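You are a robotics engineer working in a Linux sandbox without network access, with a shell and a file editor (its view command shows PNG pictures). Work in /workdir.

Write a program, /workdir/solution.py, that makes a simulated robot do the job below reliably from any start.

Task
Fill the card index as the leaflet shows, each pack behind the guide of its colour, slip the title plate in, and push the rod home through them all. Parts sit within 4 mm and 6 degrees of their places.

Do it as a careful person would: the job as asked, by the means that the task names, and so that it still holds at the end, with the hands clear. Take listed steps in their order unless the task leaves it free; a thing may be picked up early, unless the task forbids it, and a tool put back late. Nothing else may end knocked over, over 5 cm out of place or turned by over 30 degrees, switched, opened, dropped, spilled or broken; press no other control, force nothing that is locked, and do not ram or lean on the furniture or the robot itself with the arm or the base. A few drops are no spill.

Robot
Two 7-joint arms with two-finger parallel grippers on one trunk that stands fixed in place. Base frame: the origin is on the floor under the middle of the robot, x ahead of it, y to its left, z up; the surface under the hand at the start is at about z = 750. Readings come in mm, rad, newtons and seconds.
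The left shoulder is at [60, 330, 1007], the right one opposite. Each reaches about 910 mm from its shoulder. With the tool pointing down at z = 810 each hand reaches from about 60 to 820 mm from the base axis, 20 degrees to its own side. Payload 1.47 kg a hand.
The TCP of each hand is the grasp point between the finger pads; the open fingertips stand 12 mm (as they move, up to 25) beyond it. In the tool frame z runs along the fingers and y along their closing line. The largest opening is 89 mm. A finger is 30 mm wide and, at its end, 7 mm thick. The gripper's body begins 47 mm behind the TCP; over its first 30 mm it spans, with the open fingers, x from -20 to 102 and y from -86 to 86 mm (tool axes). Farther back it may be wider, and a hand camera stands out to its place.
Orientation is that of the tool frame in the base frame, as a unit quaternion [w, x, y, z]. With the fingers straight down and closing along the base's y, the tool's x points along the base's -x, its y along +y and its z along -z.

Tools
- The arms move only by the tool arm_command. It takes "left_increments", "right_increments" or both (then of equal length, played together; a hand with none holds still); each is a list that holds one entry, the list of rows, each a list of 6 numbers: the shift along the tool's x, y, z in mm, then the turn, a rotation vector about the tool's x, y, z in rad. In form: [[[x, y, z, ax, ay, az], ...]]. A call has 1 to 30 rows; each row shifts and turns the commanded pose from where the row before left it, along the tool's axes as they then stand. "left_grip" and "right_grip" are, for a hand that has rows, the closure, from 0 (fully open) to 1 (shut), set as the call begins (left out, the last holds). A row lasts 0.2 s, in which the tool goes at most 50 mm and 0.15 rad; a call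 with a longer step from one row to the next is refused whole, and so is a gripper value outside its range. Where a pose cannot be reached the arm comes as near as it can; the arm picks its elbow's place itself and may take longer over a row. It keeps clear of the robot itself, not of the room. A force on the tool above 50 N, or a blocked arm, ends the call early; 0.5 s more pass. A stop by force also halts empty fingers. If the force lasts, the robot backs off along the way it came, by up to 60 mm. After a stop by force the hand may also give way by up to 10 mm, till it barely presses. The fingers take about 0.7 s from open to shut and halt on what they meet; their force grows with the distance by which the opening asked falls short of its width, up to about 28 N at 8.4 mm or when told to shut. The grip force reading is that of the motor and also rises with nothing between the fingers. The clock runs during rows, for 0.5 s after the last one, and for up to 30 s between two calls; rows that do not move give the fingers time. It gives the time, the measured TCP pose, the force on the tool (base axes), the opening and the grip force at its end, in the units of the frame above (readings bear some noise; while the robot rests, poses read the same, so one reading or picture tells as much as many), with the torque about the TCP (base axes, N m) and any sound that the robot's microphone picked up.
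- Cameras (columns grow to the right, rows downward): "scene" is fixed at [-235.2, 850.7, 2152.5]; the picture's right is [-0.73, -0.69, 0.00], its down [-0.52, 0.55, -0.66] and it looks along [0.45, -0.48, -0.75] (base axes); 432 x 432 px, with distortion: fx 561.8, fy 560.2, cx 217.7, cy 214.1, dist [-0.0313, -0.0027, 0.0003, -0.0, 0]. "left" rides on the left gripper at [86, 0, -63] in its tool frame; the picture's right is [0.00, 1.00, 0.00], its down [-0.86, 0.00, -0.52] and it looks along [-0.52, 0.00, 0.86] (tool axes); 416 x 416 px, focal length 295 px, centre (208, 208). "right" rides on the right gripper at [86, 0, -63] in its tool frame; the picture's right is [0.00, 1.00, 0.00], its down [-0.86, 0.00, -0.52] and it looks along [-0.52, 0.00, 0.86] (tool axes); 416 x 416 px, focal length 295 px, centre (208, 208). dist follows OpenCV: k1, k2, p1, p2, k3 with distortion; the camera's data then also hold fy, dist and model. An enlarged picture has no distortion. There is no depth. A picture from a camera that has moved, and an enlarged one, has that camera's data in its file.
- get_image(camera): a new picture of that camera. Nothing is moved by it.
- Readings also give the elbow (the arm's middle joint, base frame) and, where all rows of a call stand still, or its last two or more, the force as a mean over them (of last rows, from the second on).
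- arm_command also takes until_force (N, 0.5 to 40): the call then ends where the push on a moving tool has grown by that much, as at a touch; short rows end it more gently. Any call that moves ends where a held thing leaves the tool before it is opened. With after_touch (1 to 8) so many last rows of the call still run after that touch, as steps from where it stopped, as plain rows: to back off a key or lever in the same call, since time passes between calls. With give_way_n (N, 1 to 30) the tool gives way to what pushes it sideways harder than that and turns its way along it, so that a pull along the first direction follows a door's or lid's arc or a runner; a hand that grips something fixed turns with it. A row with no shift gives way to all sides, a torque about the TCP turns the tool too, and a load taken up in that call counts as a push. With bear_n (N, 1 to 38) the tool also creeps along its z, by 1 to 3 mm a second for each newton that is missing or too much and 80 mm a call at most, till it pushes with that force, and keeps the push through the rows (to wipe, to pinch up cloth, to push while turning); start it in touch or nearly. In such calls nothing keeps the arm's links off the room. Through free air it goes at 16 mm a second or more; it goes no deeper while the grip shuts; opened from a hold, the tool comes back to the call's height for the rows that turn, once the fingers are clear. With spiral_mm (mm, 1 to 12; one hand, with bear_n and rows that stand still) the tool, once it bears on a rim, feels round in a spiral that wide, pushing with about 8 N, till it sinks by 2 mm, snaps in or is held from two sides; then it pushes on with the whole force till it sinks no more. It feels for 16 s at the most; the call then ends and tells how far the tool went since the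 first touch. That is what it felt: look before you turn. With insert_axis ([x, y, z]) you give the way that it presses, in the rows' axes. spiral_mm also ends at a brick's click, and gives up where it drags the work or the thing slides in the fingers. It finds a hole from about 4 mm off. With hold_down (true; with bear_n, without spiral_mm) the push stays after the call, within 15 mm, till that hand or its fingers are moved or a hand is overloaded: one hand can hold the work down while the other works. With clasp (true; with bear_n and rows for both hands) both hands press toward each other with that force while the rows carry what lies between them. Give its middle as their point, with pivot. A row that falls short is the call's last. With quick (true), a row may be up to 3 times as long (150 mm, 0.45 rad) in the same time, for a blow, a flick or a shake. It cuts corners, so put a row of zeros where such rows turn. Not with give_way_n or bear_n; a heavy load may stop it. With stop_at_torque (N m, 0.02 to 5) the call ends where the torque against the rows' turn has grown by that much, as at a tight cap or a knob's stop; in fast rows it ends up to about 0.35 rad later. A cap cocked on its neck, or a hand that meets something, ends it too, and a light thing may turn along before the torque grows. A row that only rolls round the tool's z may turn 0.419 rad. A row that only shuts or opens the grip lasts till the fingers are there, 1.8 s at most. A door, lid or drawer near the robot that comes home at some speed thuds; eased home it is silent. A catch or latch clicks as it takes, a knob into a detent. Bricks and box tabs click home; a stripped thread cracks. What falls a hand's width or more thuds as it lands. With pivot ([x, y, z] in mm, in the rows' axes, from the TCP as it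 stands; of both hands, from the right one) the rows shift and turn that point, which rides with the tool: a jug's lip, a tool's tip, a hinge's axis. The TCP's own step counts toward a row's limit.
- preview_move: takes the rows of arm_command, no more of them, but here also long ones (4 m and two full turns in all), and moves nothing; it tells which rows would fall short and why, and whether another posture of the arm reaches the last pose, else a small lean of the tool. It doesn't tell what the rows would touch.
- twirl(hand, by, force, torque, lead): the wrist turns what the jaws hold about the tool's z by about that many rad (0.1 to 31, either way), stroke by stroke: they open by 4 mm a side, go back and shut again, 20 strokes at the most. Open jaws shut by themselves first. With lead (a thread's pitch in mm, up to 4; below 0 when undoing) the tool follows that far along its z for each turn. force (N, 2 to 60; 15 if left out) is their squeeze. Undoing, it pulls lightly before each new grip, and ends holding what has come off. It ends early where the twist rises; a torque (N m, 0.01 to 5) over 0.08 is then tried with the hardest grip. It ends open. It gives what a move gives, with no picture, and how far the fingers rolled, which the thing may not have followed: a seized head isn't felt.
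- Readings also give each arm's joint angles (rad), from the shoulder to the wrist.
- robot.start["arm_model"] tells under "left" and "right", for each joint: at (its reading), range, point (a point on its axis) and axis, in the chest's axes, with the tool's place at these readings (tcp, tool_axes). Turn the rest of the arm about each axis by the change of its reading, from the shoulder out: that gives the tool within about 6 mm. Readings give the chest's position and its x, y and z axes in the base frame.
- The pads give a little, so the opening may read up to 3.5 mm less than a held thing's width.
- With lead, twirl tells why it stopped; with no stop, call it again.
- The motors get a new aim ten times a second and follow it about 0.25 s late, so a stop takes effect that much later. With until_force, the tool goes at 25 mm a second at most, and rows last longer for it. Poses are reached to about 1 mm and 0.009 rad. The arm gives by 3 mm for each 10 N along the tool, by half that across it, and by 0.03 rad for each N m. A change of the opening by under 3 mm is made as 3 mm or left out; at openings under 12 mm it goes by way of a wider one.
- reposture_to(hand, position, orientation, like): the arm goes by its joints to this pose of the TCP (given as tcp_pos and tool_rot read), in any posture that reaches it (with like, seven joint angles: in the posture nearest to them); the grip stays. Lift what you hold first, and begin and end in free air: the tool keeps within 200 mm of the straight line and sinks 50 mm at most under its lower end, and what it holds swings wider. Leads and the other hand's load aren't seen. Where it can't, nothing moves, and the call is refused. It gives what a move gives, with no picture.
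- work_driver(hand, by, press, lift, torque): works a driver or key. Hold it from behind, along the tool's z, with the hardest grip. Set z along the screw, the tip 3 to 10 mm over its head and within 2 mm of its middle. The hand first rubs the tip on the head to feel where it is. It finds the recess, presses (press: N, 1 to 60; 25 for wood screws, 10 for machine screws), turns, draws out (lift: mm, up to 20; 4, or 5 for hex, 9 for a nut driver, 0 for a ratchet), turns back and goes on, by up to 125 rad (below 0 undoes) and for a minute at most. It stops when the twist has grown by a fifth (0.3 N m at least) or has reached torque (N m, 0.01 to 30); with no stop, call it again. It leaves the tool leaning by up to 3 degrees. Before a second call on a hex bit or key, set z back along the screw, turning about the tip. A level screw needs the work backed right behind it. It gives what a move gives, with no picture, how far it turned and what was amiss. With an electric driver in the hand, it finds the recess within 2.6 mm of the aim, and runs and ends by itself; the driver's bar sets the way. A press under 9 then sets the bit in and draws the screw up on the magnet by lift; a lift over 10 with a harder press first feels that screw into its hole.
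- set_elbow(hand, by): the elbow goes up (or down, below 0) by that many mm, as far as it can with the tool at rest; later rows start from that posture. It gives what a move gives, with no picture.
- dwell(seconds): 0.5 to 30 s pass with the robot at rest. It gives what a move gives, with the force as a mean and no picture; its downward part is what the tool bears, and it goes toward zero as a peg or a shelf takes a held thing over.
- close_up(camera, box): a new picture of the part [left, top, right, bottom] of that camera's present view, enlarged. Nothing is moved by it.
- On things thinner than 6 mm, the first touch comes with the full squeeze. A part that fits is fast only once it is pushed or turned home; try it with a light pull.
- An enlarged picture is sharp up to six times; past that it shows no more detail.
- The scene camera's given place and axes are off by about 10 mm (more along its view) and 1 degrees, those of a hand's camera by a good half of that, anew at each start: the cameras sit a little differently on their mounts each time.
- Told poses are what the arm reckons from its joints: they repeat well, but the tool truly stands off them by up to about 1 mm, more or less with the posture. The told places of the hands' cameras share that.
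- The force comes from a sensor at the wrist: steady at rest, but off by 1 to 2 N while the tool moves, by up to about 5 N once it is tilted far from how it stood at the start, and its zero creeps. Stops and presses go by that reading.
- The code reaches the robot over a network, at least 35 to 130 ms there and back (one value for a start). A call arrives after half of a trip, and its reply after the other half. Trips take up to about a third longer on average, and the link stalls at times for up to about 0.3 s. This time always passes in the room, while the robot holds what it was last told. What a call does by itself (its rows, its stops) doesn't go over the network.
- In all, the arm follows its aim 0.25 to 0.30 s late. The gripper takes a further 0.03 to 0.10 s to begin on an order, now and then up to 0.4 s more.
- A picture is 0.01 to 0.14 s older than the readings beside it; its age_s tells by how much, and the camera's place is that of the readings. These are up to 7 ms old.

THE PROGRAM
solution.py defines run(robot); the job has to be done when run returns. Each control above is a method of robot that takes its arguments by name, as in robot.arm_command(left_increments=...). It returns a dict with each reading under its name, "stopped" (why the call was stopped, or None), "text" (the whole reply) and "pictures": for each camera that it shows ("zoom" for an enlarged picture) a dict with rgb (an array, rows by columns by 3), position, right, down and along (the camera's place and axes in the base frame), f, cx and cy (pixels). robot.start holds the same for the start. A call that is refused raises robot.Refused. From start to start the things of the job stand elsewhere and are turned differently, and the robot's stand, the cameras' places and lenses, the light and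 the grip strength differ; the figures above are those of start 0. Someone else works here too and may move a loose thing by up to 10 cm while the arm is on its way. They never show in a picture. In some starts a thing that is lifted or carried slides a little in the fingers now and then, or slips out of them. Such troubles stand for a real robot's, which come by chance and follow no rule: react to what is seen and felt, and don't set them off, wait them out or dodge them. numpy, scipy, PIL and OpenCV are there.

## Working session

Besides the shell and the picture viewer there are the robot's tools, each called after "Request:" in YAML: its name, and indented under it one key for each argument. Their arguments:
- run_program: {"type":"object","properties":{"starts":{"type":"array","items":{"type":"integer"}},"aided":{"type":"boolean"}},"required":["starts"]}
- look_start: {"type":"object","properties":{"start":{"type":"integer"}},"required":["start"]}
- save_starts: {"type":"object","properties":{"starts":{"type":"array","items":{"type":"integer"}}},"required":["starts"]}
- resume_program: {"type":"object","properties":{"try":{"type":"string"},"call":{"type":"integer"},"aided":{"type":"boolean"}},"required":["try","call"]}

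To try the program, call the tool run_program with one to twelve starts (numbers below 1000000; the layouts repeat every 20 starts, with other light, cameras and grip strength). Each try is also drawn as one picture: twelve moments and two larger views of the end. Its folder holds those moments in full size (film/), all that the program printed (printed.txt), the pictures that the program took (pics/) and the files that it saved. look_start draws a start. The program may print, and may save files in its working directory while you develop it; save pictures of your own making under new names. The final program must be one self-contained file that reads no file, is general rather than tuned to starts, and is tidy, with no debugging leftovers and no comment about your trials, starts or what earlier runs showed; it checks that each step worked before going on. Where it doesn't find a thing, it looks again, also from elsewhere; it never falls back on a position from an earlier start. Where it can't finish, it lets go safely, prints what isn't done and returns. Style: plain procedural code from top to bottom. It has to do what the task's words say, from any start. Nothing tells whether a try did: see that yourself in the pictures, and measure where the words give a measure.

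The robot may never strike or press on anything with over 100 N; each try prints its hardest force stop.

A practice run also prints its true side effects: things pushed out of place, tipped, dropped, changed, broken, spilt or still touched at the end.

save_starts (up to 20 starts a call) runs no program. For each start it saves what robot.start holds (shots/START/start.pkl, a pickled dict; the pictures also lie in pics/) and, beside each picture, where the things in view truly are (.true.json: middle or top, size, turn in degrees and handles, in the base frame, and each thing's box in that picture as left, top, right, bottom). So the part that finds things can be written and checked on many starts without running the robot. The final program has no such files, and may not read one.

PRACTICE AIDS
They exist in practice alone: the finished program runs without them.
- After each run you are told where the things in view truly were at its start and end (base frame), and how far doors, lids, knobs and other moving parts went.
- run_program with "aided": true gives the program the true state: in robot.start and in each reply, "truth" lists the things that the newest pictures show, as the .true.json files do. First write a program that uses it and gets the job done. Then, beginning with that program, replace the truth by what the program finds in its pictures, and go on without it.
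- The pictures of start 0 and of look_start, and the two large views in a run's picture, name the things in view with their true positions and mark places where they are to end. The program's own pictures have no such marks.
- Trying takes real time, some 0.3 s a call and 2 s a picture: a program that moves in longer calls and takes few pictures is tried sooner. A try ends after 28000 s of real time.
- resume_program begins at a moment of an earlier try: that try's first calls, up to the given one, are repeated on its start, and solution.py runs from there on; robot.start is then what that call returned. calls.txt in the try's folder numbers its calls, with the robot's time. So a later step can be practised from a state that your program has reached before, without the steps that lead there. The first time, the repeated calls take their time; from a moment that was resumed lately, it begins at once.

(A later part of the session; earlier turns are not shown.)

Request:
run_program:
  starts: [555,540,542,544,554,557,559]

```text
start 555: the program ran to its end; ended at 1042 s after 681 calls; force stops 0; side effects: none; picture: runs/058_start555/film.png
truly, at the start (base frame, mm): index case middle [589.0, 75.0, 794.0], turned 59.0 degrees; index pack middle [463.0, 397.0, 795.0], turned -21.0 degrees; tab guide middle [493.0, -255.0, 805.0], turned -21.0 degrees; index pack middle [425.0, 296.0, 795.0], turned -21.0 degrees; tab guide middle [527.0, -166.0, 805.0], turned -21.0 degrees; index pack middle [489.0, 465.0, 795.0], turned -21.0 degrees; tab guide middle [481.0, -285.0, 805.0], turned -21.0 degrees; index pack middle [438.0, 330.0, 795.0], turned -21.0 degrees; tab guide middle [539.0, -136.0, 805.0], turned -21.0 degrees; index pack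 middle [476.0, 431.0, 795.0], turned -21.0 degrees; tab guide middle [504.0, -226.0, 805.0], turned -21.0 degrees; index pack middle [450.0, 364.0, 795.0], turned -21.0 degrees; tab guide middle [516.0, -196.0, 805.0], turned -21.0 degrees; back stop middle [710.0, 279.0, 785.0], turned -16.0 degrees; title plate middle [550.0, -106.0, 778.0], turned -21.0 degrees; brass rod middle [676.0, -326.0, 770.0], turned 12.0 degrees
truly, at the end (base frame, mm): index case middle [526.0, 38.0, 794.0], turned -90.0 degrees; index pack middle [456.0, 39.0, 795.0], turned -90.0 degrees; tab guide middle [442.0, 39.0, 805.0], turned -90.0 degrees; index pack middle [484.0, 39.0, 795.0], turned -90.0 degrees; tab guide middle [470.0, 39.0, 805.0], turned -90.0 degrees; index pack middle [512.0, 39.0, 795.0], turned -90.0 degrees; tab guide middle [498.0, 39.0, 805.0], turned -90.0 degrees; index pack middle [541.0, 39.0, 795.0], turned -90.0 degrees; tab guide middle [526.0, 39.0, 805.0], turned -90.0 degrees; index pack middle [569.0, 39.0, 795.0], turned -90.0 degrees; tab guide middle [555.0, 39.0, 805.0], turned -90.0 degrees; index pack middle [596.0, 38.0, 795.0], turned -90.0 degrees; tab guide middle [583.0, 39.0, 805.0], turned -90.0 degrees; back stop middle [616.0, 38.0, 793.0], turned -90.0 degrees; title plate middle [421.0, 38.0, 819.0], turned -90.0 degrees; brass rod middle [518.0, 39.0, 769.0], turned -90.0 degrees
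Trouble: the left hand did not get there (stopped in row 13 (left hand): the held thing left the tool; the commanded pose is now the measured one)
The card index is filled.

start 540: the program ran to its end; ended at 1071 s after 660 calls; force stops 0; side effects: none; picture: runs/058_start540/film.png
truly, at the start (base frame, mm): index case middle [610.0, 67.0, 794.0], turned 104.0 degrees; index pack middle [492.0, 299.0, 795.0], turned -2.0 degrees; tab guide middle [558.0, -321.0, 805.0], turned 17.0 degrees; index pack middle [487.0, 191.0, 795.0], turned -2.0 degrees; tab guide middle [529.0, -230.0, 805.0], turned 17.0 degrees; index pack middle [494.0, 371.0, 795.0], turned -2.0 degrees; tab guide middle [568.0, -352.0, 805.0], turned 17.0 degrees; index pack middle [489.0, 227.0, 795.0], turned -2.0 degrees; tab guide middle [520.0, -199.0, 805.0], turned 17.0 degrees; index pack middle [493.0, 335.0, 795.0], turned -2.0 degrees; tab guide middle [549.0, -291.0, 805.0], turned 17.0 degrees; index pack middle [490.0, 263.0, 795.0], turned -2.0 degrees; tab guide middle [539.0, -260.0, 805.0], turned 17.0 degrees; back stop middle [662.0, 247.0, 785.0], turned -39.0 degrees; title plate middle [510.0, -169.0, 778.0], turned 17.0 degrees; brass rod middle [752.0, -264.0, 770.0], turned -21.0 degrees
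truly, at the end (base frame, mm): index case middle [574.0, -2.0, 794.0], turned -89.0 degrees; index pack middle [505.0, -4.0, 795.0], turned -89.0 degrees; tab guide middle [490.0, -3.0, 805.0], turned -89.0 degrees; index pack middle [532.0, -4.0, 795.0], turned -89.0 degrees; tab guide middle [518.0, -3.0, 805.0], turned -89.0 degrees; index pack middle [560.0, -2.0, 795.0], turned -89.0 degrees; tab guide middle [546.0, -2.0, 805.0], turned -89.0 degrees; index pack middle [589.0, -2.0, 795.0], turned -89.0 degrees; tab guide middle [574.0, -2.0, 805.0], turned -89.0 degrees; index pack middle [617.0, -2.0, 795.0], turned -89.0 degrees; tab guide middle [603.0, -2.0, 805.0], turned -89.0 degrees; index pack middle [644.0, -1.0, 795.0], turned -89.0 degrees; tab guide middle [631.0, -1.0, 805.0], turned -89.0 degrees; back stop middle [664.0, -1.0, 793.0], turned -89.0 degrees; title plate middle [469.0, -5.0, 819.0], turned -89.0 degrees; brass rod middle [566.0, -2.0, 769.0], turned -89.0 degrees
The card index is filled.

start 542: the program ran to its end; ended at 1038 s after 669 calls; force stops 0; side effects: none; picture: runs/058_start542/film.png
truly, at the start (base frame, mm): index case middle [568.0, 66.0, 794.0], turned 117.0 degrees; index pack middle [473.0, 331.0, 795.0], turned -26.0 degrees; tab guide middle [477.0, -264.0, 805.0], turned 10.0 degrees; index pack middle [424.0, 234.0, 795.0], turned -26.0 degrees; tab guide middle [461.0, -169.0, 805.0], turned 10.0 degrees; index pack middle [505.0, 395.0, 795.0], turned -26.0 degrees; tab guide middle [482.0, -295.0, 805.0], turned 10.0 degrees; index pack middle [440.0, 266.0, 795.0], turned -26.0 degrees; tab guide middle [456.0, -137.0, 805.0], turned 10.0 degrees; index pack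 middle [489.0, 363.0, 795.0], turned -26.0 degrees; tab guide middle [472.0, -232.0, 805.0], turned 10.0 degrees; index pack middle [457.0, 299.0, 795.0], turned -26.0 degrees; tab guide middle [466.0, -201.0, 805.0], turned 10.0 degrees; back stop middle [663.0, 343.0, 785.0], turned -29.0 degrees; title plate middle [450.0, -106.0, 778.0], turned 10.0 degrees; brass rod middle [750.0, -167.0, 770.0], turned 3.0 degrees
truly, at the end (base frame, mm): index case middle [522.0, 32.0, 794.0], turned -90.0 degrees; index pack middle [452.0, 31.0, 795.0], turned -90.0 degrees; tab guide middle [438.0, 33.0, 805.0], turned -90.0 degrees; index pack middle [480.0, 32.0, 795.0], turned -90.0 degrees; tab guide middle [466.0, 32.0, 805.0], turned -90.0 degrees; index pack middle [508.0, 32.0, 795.0], turned -91.0 degrees; tab guide middle [494.0, 32.0, 805.0], turned -91.0 degrees; index pack middle [536.0, 32.0, 795.0], turned -90.0 degrees; tab guide middle [522.0, 32.0, 805.0], turned -91.0 degrees; index pack middle [564.0, 32.0, 795.0], turned -90.0 degrees; tab guide middle [550.0, 31.0, 805.0], turned -90.0 degrees; index pack middle [592.0, 32.0, 795.0], turned -91.0 degrees; tab guide middle [578.0, 32.0, 805.0], turned -90.0 degrees; back stop middle [612.0, 31.0, 793.0], turned -91.0 degrees; title plate middle [416.0, 32.0, 819.0], turned -90.0 degrees; brass rod middle [514.0, 33.0, 769.0], turned -90.0 degrees
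The card index is filled.

start 544: the program ran to its end; ended at 1108 s after 718 calls; force stops 0; side effects: none; picture: runs/058_start544/film.png
truly, at the start (base frame, mm): index case middle [422.0, 20.0, 794.0], turned 102.0 degrees; index pack middle [417.0, 267.0, 795.0], turned 5.0 degrees; tab guide middle [469.0, -416.0, 805.0], turned 18.0 degrees; index pack middle [427.0, 159.0, 795.0], turned 5.0 degrees; tab guide middle [440.0, -325.0, 805.0], turned 18.0 degrees; index pack middle [411.0, 338.0, 795.0], turned 5.0 degrees; tab guide middle [479.0, -447.0, 805.0], turned 18.0 degrees; index pack middle [424.0, 195.0, 795.0], turned 5.0 degrees; tab guide middle [430.0, -295.0, 805.0], turned 18.0 degrees; index pack middle [414.0, 302.0, 795.0], turned 5.0 degrees; tab guide middle [459.0, -386.0, 805.0], turned 18.0 degrees; index pack middle [420.0, 231.0, 795.0], turned 5.0 degrees; tab guide middle [449.0, -356.0, 805.0], turned 18.0 degrees; back stop middle [598.0, 172.0, 785.0], turned 21.0 degrees; title plate middle [420.0, -264.0, 778.0], turned 18.0 degrees; brass rod middle [597.0, -377.0, 770.0], turned -14.0 degrees
truly, at the end (base frame, mm): index case middle [484.0, -2.0, 794.0], turned -90.0 degrees; index pack middle [414.0, -1.0, 795.0], turned -90.0 degrees; tab guide middle [400.0, -2.0, 805.0], turned -90.0 degrees; index pack middle [442.0, -2.0, 795.0], turned -90.0 degrees; tab guide middle [428.0, -2.0, 805.0], turned -90.0 degrees; index pack middle [470.0, -1.0, 795.0], turned -90.0 degrees; tab guide middle [456.0, -2.0, 805.0], turned -90.0 degrees; index pack middle [499.0, -1.0, 795.0], turned -90.0 degrees; tab guide middle [484.0, -2.0, 805.0], turned -90.0 degrees; index pack middle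 [527.0, -1.0, 795.0], turned -90.0 degrees; tab guide middle [513.0, -1.0, 805.0], turned -90.0 degrees; index pack middle [554.0, -1.0, 795.0], turned -90.0 degrees; tab guide middle [541.0, -1.0, 805.0], turned -90.0 degrees; back stop middle [574.0, 0.0, 793.0], turned -89.0 degrees; title plate middle [379.0, -3.0, 819.0], turned -89.0 degrees; brass rod middle [476.0, -1.0, 769.0], turned -90.0 degrees
Trouble: the right hand did not get there (stopped in row 3 (right hand): the held thing left the tool; the commanded pose is now the measured one)
The card index is filled.

start 554: the program ran to its end; ended at 1116 s after 723 calls; force stops 0; side effects: none; picture: runs/058_start554/film.png
truly, at the start (base frame, mm): index case middle [565.0, 36.0, 794.0], turned 134.0 degrees; index pack middle [474.0, 329.0, 795.0], turned -26.0 degrees; tab guide middle [484.0, -374.0, 805.0], turned -6.0 degrees; index pack middle [426.0, 233.0, 795.0], turned -26.0 degrees; tab guide middle [494.0, -279.0, 805.0], turned -6.0 degrees; index pack middle [506.0, 394.0, 795.0], turned -26.0 degrees; tab guide middle [481.0, -406.0, 805.0], turned -6.0 degrees; index pack middle [442.0, 265.0, 795.0], turned -26.0 degrees; tab guide middle [497.0, -247.0, 805.0], turned -6.0 degrees; index pack middle [490.0, 362.0, 795.0], turned -26.0 degrees; tab guide middle [487.0, -342.0, 805.0], turned -6.0 degrees; index pack middle [458.0, 297.0, 795.0], turned -26.0 degrees; tab guide middle [490.0, -310.0, 805.0], turned -6.0 degrees; back stop middle [686.0, 268.0, 785.0], turned -26.0 degrees; title plate middle [500.0, -215.0, 778.0], turned -6.0 degrees; brass rod middle [626.0, -307.0, 770.0], turned 18.0 degrees
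truly, at the end (base frame, mm): index case middle [522.0, -2.0, 794.0], turned -90.0 degrees; index pack middle [452.0, -1.0, 795.0], turned -91.0 degrees; tab guide middle [438.0, -2.0, 805.0], turned -91.0 degrees; index pack middle [480.0, -2.0, 795.0], turned -90.0 degrees; tab guide middle [466.0, -1.0, 805.0], turned -91.0 degrees; index pack middle [508.0, -2.0, 795.0], turned -90.0 degrees; tab guide middle [494.0, -2.0, 805.0], turned -90.0 degrees; index pack middle [537.0, -2.0, 795.0], turned -90.0 degrees; tab guide middle [522.0, -2.0, 805.0], turned -90.0 degrees; index pack middle [565.0, -2.0, 795.0], turned -90.0 degrees; tab guide middle [551.0, -2.0, 805.0], turned -90.0 degrees; index pack middle [592.0, -2.0, 795.0], turned -91.0 degrees; tab guide middle [579.0, -2.0, 805.0], turned -90.0 degrees; back stop middle [611.0, -2.0, 793.0], turned -90.0 degrees; title plate middle [417.0, 0.0, 819.0], turned -90.0 degrees; brass rod middle [514.0, -2.0, 769.0], turned -90.0 degrees
Trouble: the left hand did not get there (stopped in row 5 (left hand): the held thing left the tool; the commanded pose is now the measured one)
The card index is filled.

start 557: the program ran to its end; ended at 1112 s after 693 calls; force stops 0; side effects: none; picture: runs/058_start557/film.png
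truly, at the start (base frame, mm): index case middle [699.0, 99.0, 794.0], turned 88.0 degrees; index pack middle [564.0, 379.0, 795.0], turned 7.0 degrees; tab guide middle [625.0, -312.0, 805.0], turned 1.0 degrees; index pack middle [577.0, 272.0, 795.0], turned 7.0 degrees; tab guide middle [624.0, -216.0, 805.0], turned 1.0 degrees; index pack middle [555.0, 451.0, 795.0], turned 7.0 degrees; tab guide middle [625.0, -344.0, 805.0], turned 1.0 degrees; index pack middle [573.0, 308.0, 795.0], turned 7.0 degrees; tab guide middle [623.0, -184.0, 805.0], turned 1.0 degrees; index pack middle [560.0, 415.0, 795.0], turned 7.0 degrees; tab guide middle [625.0, -280.0, 805.0], turned 1.0 degrees; index pack middle [569.0, 344.0, 795.0], turned 7.0 degrees; tab guide middle [624.0, -248.0, 805.0], turned 1.0 degrees; back stop middle [735.0, 352.0, 785.0], turned 34.0 degrees; title plate middle [623.0, -152.0, 778.0], turned 1.0 degrees; brass rod middle [778.0, -158.0, 770.0], turned 7.0 degrees
truly, at the end (base frame, mm): index case middle [585.0, 25.0, 794.0], turned -90.0 degrees; index pack middle [516.0, 26.0, 795.0], turned -90.0 degrees; tab guide middle [502.0, 25.0, 805.0], turned -90.0 degrees; index pack middle [544.0, 24.0, 795.0], turned -90.0 degrees; tab guide middle [530.0, 26.0, 805.0], turned -90.0 degrees; index pack middle [572.0, 25.0, 795.0], turned -90.0 degrees; tab guide middle [558.0, 25.0, 805.0], turned -90.0 degrees; index pack middle [600.0, 25.0, 795.0], turned -90.0 degrees; tab guide middle [586.0, 25.0, 805.0], turned -90.0 degrees; index pack middle [628.0, 25.0, 795.0], turned -90.0 degrees; tab guide middle [614.0, 25.0, 805.0], turned -90.0 degrees; index pack middle [656.0, 25.0, 795.0], turned -90.0 degrees; tab guide middle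 [642.0, 25.0, 805.0], turned -90.0 degrees; back stop middle [675.0, 25.0, 793.0], turned -90.0 degrees; title plate middle [480.0, 26.0, 819.0], turned -90.0 degrees; brass rod middle [578.0, 25.0, 769.0], turned -90.0 degrees
Trouble: the left hand did not get there (stopped in row 4 (left hand): the held thing left the tool; the commanded pose is now the measured one)
The card index is filled.

start 559: the program ran to its end; ended at 1028 s after 672 calls; force stops 0; side effects: none; picture: runs/058_start559/film.png
truly, at the start (base frame, mm): index case middle [514.0, -52.0, 794.0], turned -97.0 degrees; index pack middle [476.0, 246.0, 795.0], turned -4.0 degrees; tab guide middle [536.0, -408.0, 805.0], turned 8.0 degrees; index pack middle [468.0, 139.0, 795.0], turned -4.0 degrees; tab guide middle [523.0, -313.0, 805.0], turned 8.0 degrees; index pack middle [482.0, 318.0, 795.0], turned -4.0 degrees; tab guide middle [541.0, -440.0, 805.0], turned 8.0 degrees; index pack middle [471.0, 175.0, 795.0], turned -4.0 degrees; tab guide middle [518.0, -282.0, 805.0], turned 8.0 degrees; index pack middle [479.0, 282.0, 795.0], turned -4.0 degrees; tab guide middle [532.0, -377.0, 805.0], turned 8.0 degrees; index pack middle [474.0, 210.0, 795.0], turned -4.0 degrees; tab guide middle [527.0, -345.0, 805.0], turned 8.0 degrees; back stop middle [644.0, 267.0, 785.0], turned -13.0 degrees; title plate middle [514.0, -250.0, 778.0], turned 8.0 degrees; brass rod middle [692.0, -388.0, 770.0], turned -10.0 degrees
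truly, at the end (base frame, mm): index case middle [523.0, -1.0, 794.0], turned -90.0 degrees; index pack middle [453.0, -1.0, 795.0], turned -91.0 degrees; tab guide middle [439.0, 1.0, 805.0], turned -90.0 degrees; index pack middle [481.0, -1.0, 795.0], turned -90.0 degrees; tab guide middle [467.0, 0.0, 805.0], turned -90.0 degrees; index pack middle [509.0, 0.0, 795.0], turned -90.0 degrees; tab guide middle [495.0, 0.0, 805.0], turned -90.0 degrees; index pack middle [537.0, -1.0, 795.0], turned -90.0 degrees; tab guide middle [523.0, 0.0, 805.0], turned -90.0 degrees; index pack middle [565.0, 0.0, 795.0], turned -90.0 degrees; tab guide middle [551.0, 0.0, 805.0], turned -90.0 degrees; index pack middle [593.0, -2.0, 795.0], turned -90.0 degrees; tab guide middle [579.0, -1.0, 805.0], turned -90.0 degrees; back stop middle [613.0, -1.0, 793.0], turned -90.0 degrees; title plate middle [418.0, 0.0, 819.0], turned -90.0 degrees; brass rod middle [515.0, 0.0, 769.0], turned -90.0 degrees
Trouble: the pink guide is not seen in the fingers
The card index is filled.
```

```bash
cd /workdir && cmp solution.py /tmp/final_058.py && echo unchanged; ls runs | tail -8
```

```text
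unchanged
057_start300
058_start540
058_start542
058_start544
058_start554
058_start555
058_start557
058_start559
```

Request:
run_program:
  starts: [541,543,545,546,547,548]

```text
start 541: the program ran to its end; ended at 972 s after 631 calls; force stops 0; side effects: none; picture: runs/059_start541/film.png
truly, at the start (base frame, mm): index case middle [645.0, -36.0, 794.0], turned -167.0 degrees; index pack middle [560.0, 269.0, 795.0], turned 2.0 degrees; tab guide middle [474.0, -383.0, 805.0], turned -10.0 degrees; index pack middle [563.0, 161.0, 795.0], turned 2.0 degrees; tab guide middle [491.0, -288.0, 805.0], turned -10.0 degrees; index pack middle [558.0, 341.0, 795.0], turned 2.0 degrees; tab guide middle [469.0, -415.0, 805.0], turned -10.0 degrees; index pack middle [562.0, 197.0, 795.0], turned 2.0 degrees; tab guide middle [497.0, -257.0, 805.0], turned -10.0 degrees; index pack middle [559.0, 305.0, 795.0], turned 2.0 degrees; tab guide middle [480.0, -352.0, 805.0], turned -10.0 degrees; index pack middle [561.0, 233.0, 795.0], turned 2.0 degrees; tab guide middle [485.0, -320.0, 805.0], turned -10.0 degrees; back stop middle [698.0, 215.0, 785.0], turned -30.0 degrees; title plate middle [502.0, -225.0, 778.0], turned -10.0 degrees; brass rod middle [705.0, -320.0, 770.0], turned 18.0 degrees
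truly, at the end (base frame, mm): index case middle [575.0, -1.0, 794.0], turned -90.0 degrees; index pack middle [505.0, -1.0, 795.0], turned -90.0 degrees; tab guide middle [492.0, -1.0, 805.0], turned -90.0 degrees; index pack middle [533.0, -1.0, 795.0], turned -90.0 degrees; tab guide middle [519.0, -1.0, 805.0], turned -90.0 degrees; index pack middle [561.0, -1.0, 795.0], turned -90.0 degrees; tab guide middle [547.0, -1.0, 805.0], turned -90.0 degrees; index pack middle [590.0, -1.0, 795.0], turned -90.0 degrees; tab guide middle [575.0, 0.0, 805.0], turned -90.0 degrees; index pack middle [618.0, -1.0, 795.0], turned -90.0 degrees; tab guide middle [604.0, -1.0, 805.0], turned -90.0 degrees; index pack middle [645.0, -1.0, 795.0], turned -90.0 degrees; tab guide middle [632.0, -1.0, 805.0], turned -90.0 degrees; back stop middle [665.0, 0.0, 793.0], turned -90.0 degrees; title plate middle [470.0, -1.0, 819.0], turned -90.0 degrees; brass rod middle [567.0, -1.0, 769.0], turned -90.0 degrees
The card index is filled.

start 543: the program ran to its end; ended at 1068 s after 692 calls; force stops 0; side effects: none; picture: runs/059_start543/film.png
truly, at the start (base frame, mm): index case middle [472.0, -2.0, 794.0], turned 77.0 degrees; index pack middle [439.0, 234.0, 795.0], turned -7.0 degrees; tab guide middle [410.0, -312.0, 805.0], turned -3.0 degrees; index pack middle [427.0, 127.0, 795.0], turned -7.0 degrees; tab guide middle [415.0, -216.0, 805.0], turned -3.0 degrees; index pack middle [448.0, 306.0, 795.0], turned -7.0 degrees; tab guide middle [408.0, -344.0, 805.0], turned -3.0 degrees; index pack middle [431.0, 163.0, 795.0], turned -7.0 degrees; tab guide middle [417.0, -184.0, 805.0], turned -3.0 degrees; index pack middle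 [443.0, 270.0, 795.0], turned -7.0 degrees; tab guide middle [412.0, -280.0, 805.0], turned -3.0 degrees; index pack middle [435.0, 198.0, 795.0], turned -7.0 degrees; tab guide middle [413.0, -248.0, 805.0], turned -3.0 degrees; back stop middle [571.0, 203.0, 785.0], turned 30.0 degrees; title plate middle [419.0, -152.0, 778.0], turned -3.0 degrees; brass rod middle [637.0, -342.0, 770.0], turned -12.0 degrees
truly, at the end (base frame, mm): index case middle [483.0, -11.0, 794.0], turned -90.0 degrees; index pack middle [413.0, -10.0, 795.0], turned -90.0 degrees; tab guide middle [400.0, -10.0, 805.0], turned -90.0 degrees; index pack middle [442.0, -11.0, 795.0], turned -90.0 degrees; tab guide middle [427.0, -10.0, 805.0], turned -90.0 degrees; index pack middle [469.0, -10.0, 795.0], turned -90.0 degrees; tab guide middle [455.0, -10.0, 805.0], turned -90.0 degrees; index pack middle [498.0, -10.0, 795.0], turned -90.0 degrees; tab guide middle [483.0, -10.0, 805.0], turned -90.0 degrees; index pack middle [526.0, -10.0, 795.0], turned -90.0 degrees; tab guide middle [512.0, -10.0, 805.0], turned -90.0 degrees; index pack middle [553.0, -10.0, 795.0], turned -90.0 degrees; tab guide middle [540.0, -11.0, 805.0], turned -90.0 degrees; back stop middle [573.0, -10.0, 793.0], turned -90.0 degrees; title plate middle [378.0, -9.0, 819.0], turned -90.0 degrees; brass rod middle [475.0, -10.0, 769.0], turned -90.0 degrees
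Trouble: the case was not where it had stood
The card index is filled.

start 545: the program ran to its end; ended at 1090 s after 701 calls; force stops 0; side effects: none; picture: runs/059_start545/film.png
truly, at the start (base frame, mm): index case middle [567.0, 61.0, 794.0], turned 162.0 degrees; index pack middle [387.0, 215.0, 795.0], turned 5.0 degrees; tab guide middle [493.0, -320.0, 805.0], turned -10.0 degrees; index pack middle [396.0, 107.0, 795.0], turned 5.0 degrees; tab guide middle [509.0, -225.0, 805.0], turned -10.0 degrees; index pack middle [381.0, 287.0, 795.0], turned 5.0 degrees; tab guide middle [488.0, -351.0, 805.0], turned -10.0 degrees; index pack middle [393.0, 143.0, 795.0], turned 5.0 degrees; tab guide middle [515.0, -194.0, 805.0], turned -10.0 degrees; index pack middle [384.0, 251.0, 795.0], turned 5.0 degrees; tab guide middle [499.0, -288.0, 805.0], turned -10.0 degrees; index pack middle [390.0, 179.0, 795.0], turned 5.0 degrees; tab guide middle [504.0, -257.0, 805.0], turned -10.0 degrees; back stop middle [646.0, 252.0, 785.0], turned -29.0 degrees; title plate middle [520.0, -162.0, 778.0], turned -10.0 degrees; brass rod middle [644.0, -399.0, 770.0], turned 5.0 degrees
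truly, at the end (base frame, mm): index case middle [482.0, -25.0, 794.0], turned -90.0 degrees; index pack middle [413.0, -24.0, 795.0], turned -90.0 degrees; tab guide middle [399.0, -25.0, 805.0], turned -90.0 degrees; index pack middle [441.0, -26.0, 795.0], turned -90.0 degrees; tab guide middle [427.0, -25.0, 805.0], turned -90.0 degrees; index pack middle [469.0, -24.0, 795.0], turned -90.0 degrees; tab guide middle [455.0, -25.0, 805.0], turned -90.0 degrees; index pack middle [497.0, -24.0, 795.0], turned -90.0 degrees; tab guide middle [483.0, -25.0, 805.0], turned -90.0 degrees; index pack middle [525.0, -24.0, 795.0], turned -90.0 degrees; tab guide middle [511.0, -25.0, 805.0], turned -90.0 degrees; index pack middle [552.0, -25.0, 795.0], turned -90.0 degrees; tab guide middle [539.0, -24.0, 805.0], turned -90.0 degrees; back stop middle [572.0, -25.0, 793.0], turned -90.0 degrees; title plate middle [378.0, -25.0, 819.0], turned -90.0 degrees; brass rod middle [474.0, -24.0, 769.0], turned -90.0 degrees
Trouble: the case was not where it had stood
The card index is filled.

start 546: the program ran to its end; ended at 1121 s after 728 calls; force stops 0; side effects: none; picture: runs/059_start546/film.png
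truly, at the start (base frame, mm): index case middle [441.0, -33.0, 794.0], turned 124.0 degrees; index pack middle [329.0, 288.0, 795.0], turned 8.0 degrees; tab guide middle [366.0, -359.0, 805.0], turned -19.0 degrees; index pack middle [344.0, 181.0, 795.0], turned 8.0 degrees; tab guide middle [397.0, -268.0, 805.0], turned -19.0 degrees; index pack middle [318.0, 359.0, 795.0], turned 8.0 degrees; tab guide middle [355.0, -389.0, 805.0], turned -19.0 degrees; index pack middle [339.0, 217.0, 795.0], turned 8.0 degrees; tab guide middle [407.0, -238.0, 805.0], turned -19.0 degrees; index pack middle [324.0, 324.0, 795.0], turned 8.0 degrees; tab guide middle [376.0, -329.0, 805.0], turned -19.0 degrees; index pack middle [334.0, 252.0, 795.0], turned 8.0 degrees; tab guide middle [386.0, -299.0, 805.0], turned -19.0 degrees; back stop middle [520.0, 372.0, 785.0], turned -23.0 degrees; title plate middle [417.0, -208.0, 778.0], turned -19.0 degrees; brass rod middle [570.0, -279.0, 770.0], turned -16.0 degrees
truly, at the end (base frame, mm): index case middle [482.0, -3.0, 794.0], turned -91.0 degrees; index pack middle [412.0, -2.0, 795.0], turned -90.0 degrees; tab guide middle [398.0, -1.0, 805.0], turned -91.0 degrees; index pack middle [440.0, -2.0, 795.0], turned -90.0 degrees; tab guide middle [426.0, -2.0, 805.0], turned -91.0 degrees; index pack middle [468.0, -2.0, 795.0], turned -91.0 degrees; tab guide middle [454.0, -3.0, 805.0], turned -91.0 degrees; index pack middle [497.0, -2.0, 795.0], turned -91.0 degrees; tab guide middle [482.0, -3.0, 805.0], turned -91.0 degrees; index pack middle [525.0, -3.0, 795.0], turned -91.0 degrees; tab guide middle [511.0, -3.0, 805.0], turned -91.0 degrees; index pack middle [552.0, -3.0, 795.0], turned -91.0 degrees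; tab guide middle [539.0, -3.0, 805.0], turned -91.0 degrees; back stop middle [572.0, -3.0, 793.0], turned -91.0 degrees; title plate middle [377.0, -1.0, 819.0], turned -91.0 degrees; brass rod middle [474.0, -3.0, 769.0], turned -91.0 degrees
Trouble: the blue pack was not where it had been
The card index is filled.

start 547: the program ran to its end; ended at 1023 s after 639 calls; force stops 0; side effects: none; picture: runs/059_start547/film.png
truly, at the start (base frame, mm): index case middle [625.0, 119.0, 794.0], turned 107.0 degrees; index pack middle [534.0, 484.0, 795.0], turned 1.0 degrees; tab guide middle [554.0, -201.0, 805.0], turned 10.0 degrees; index pack middle [536.0, 376.0, 795.0], turned 1.0 degrees; tab guide middle [538.0, -107.0, 805.0], turned 10.0 degrees; index pack middle [534.0, 556.0, 795.0], turned 1.0 degrees; tab guide middle [560.0, -233.0, 805.0], turned 10.0 degrees; index pack middle [535.0, 412.0, 795.0], turned 1.0 degrees; tab guide middle [532.0, -75.0, 805.0], turned 10.0 degrees; index pack middle [534.0, 520.0, 795.0], turned 1.0 degrees; tab guide middle [549.0, -170.0, 805.0], turned 10.0 degrees; index pack middle [535.0, 448.0, 795.0], turned 1.0 degrees; tab guide middle [543.0, -138.0, 805.0], turned 10.0 degrees; back stop middle [805.0, 373.0, 785.0], turned 39.0 degrees; title plate middle [527.0, -44.0, 778.0], turned 10.0 degrees; brass rod middle [719.0, -125.0, 770.0], turned 8.0 degrees
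truly, at the end (base frame, mm): index case middle [545.0, 95.0, 794.0], turned -90.0 degrees; index pack middle [475.0, 96.0, 795.0], turned -91.0 degrees; tab guide middle [461.0, 97.0, 805.0], turned -90.0 degrees; index pack middle [503.0, 95.0, 795.0], turned -90.0 degrees; tab guide middle [489.0, 97.0, 805.0], turned -90.0 degrees; index pack middle [531.0, 96.0, 795.0], turned -90.0 degrees; tab guide middle [517.0, 96.0, 805.0], turned -90.0 degrees; index pack middle [560.0, 96.0, 795.0], turned -90.0 degrees; tab guide middle [545.0, 96.0, 805.0], turned -90.0 degrees; index pack middle [588.0, 95.0, 795.0], turned -90.0 degrees; tab guide middle [574.0, 95.0, 805.0], turned -90.0 degrees; index pack middle [615.0, 96.0, 795.0], turned -91.0 degrees; tab guide middle [602.0, 96.0, 805.0], turned -90.0 degrees; back stop middle [635.0, 95.0, 793.0], turned -90.0 degrees; title plate middle [440.0, 97.0, 819.0], turned -90.0 degrees; brass rod middle [537.0, 96.0, 769.0], turned -90.0 degrees
The card index is filled.

start 548: the program ran to its end; ended at 1218 s after 809 calls; force stops 0; side effects: none; picture: runs/059_start548/film.png
truly, at the start (base frame, mm): index case middle [498.0, 44.0, 794.0], turned 56.0 degrees; index pack middle [373.0, 462.0, 795.0], turned 6.0 degrees; tab guide middle [336.0, -281.0, 805.0], turned -16.0 degrees; index pack middle [384.0, 354.0, 795.0], turned 6.0 degrees; tab guide middle [362.0, -188.0, 805.0], turned -16.0 degrees; index pack middle [366.0, 534.0, 795.0], turned 6.0 degrees; tab guide middle [328.0, -312.0, 805.0], turned -16.0 degrees; index pack middle [381.0, 390.0, 795.0], turned 6.0 degrees; tab guide middle [370.0, -157.0, 805.0], turned -16.0 degrees; index pack middle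 [370.0, 498.0, 795.0], turned 6.0 degrees; tab guide middle [345.0, -250.0, 805.0], turned -16.0 degrees; index pack middle [377.0, 426.0, 795.0], turned 6.0 degrees; tab guide middle [353.0, -219.0, 805.0], turned -16.0 degrees; back stop middle [527.0, 423.0, 785.0], turned 4.0 degrees; title plate middle [379.0, -127.0, 778.0], turned -16.0 degrees; brass rod middle [521.0, -269.0, 770.0], turned -3.0 degrees
truly, at the end (base frame, mm): index case middle [481.0, 8.0, 794.0], turned -89.0 degrees; index pack middle [411.0, 7.0, 795.0], turned -89.0 degrees; tab guide middle [398.0, 8.0, 805.0], turned -89.0 degrees; index pack middle [439.0, 8.0, 795.0], turned -89.0 degrees; tab guide middle [425.0, 7.0, 805.0], turned -89.0 degrees; index pack middle [467.0, 8.0, 795.0], turned -89.0 degrees; tab guide middle [453.0, 8.0, 805.0], turned -89.0 degrees; index pack middle [496.0, 9.0, 795.0], turned -89.0 degrees; tab guide middle [481.0, 9.0, 805.0], turned -89.0 degrees; index pack middle [524.0, 9.0, 795.0], turned -89.0 degrees; tab guide middle [510.0, 10.0, 805.0], turned -89.0 degrees; index pack middle [551.0, 10.0, 795.0], turned -89.0 degrees; tab guide middle [538.0, 9.0, 805.0], turned -89.0 degrees; back stop middle [571.0, 10.0, 793.0], turned -89.0 degrees; title plate middle [376.0, 7.0, 819.0], turned 91.0 degrees; brass rod middle [473.0, 9.0, 769.0], turned -89.0 degrees
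Trouble: the yellow guide does not go into its slot
Trouble: the title plate was not where it had been
The card index is filled.
```

```bash
cd /workdir && ls runs/059_start548 && cat runs/059_start548/printed.txt && cat runs/059_start548/calls.txt | wc -l && ls runs/059_start548/pics | wc -l && wc -l src/*.py
```

```text
calls.txt
film
film.png
pics
printed.txt
solution.py
Trouble: the yellow guide does not go into its slot
Trouble: the title plate was not where it had been
The card index is filled.
809
318
   69 src/a_geom.py
  146 src/b_shapes.py
  201 src/c_fit.py
  212 src/d_arms.py
  149 src/e_things.py
  154 src/f1_survey.py
  161 src/f2_fallen.py
  228 src/f3_regrip.py
  101 src/g_case.py
  165 src/h_cards.py
  127 src/i_rod.py
   34 src/j_run.py
 1747 total
```

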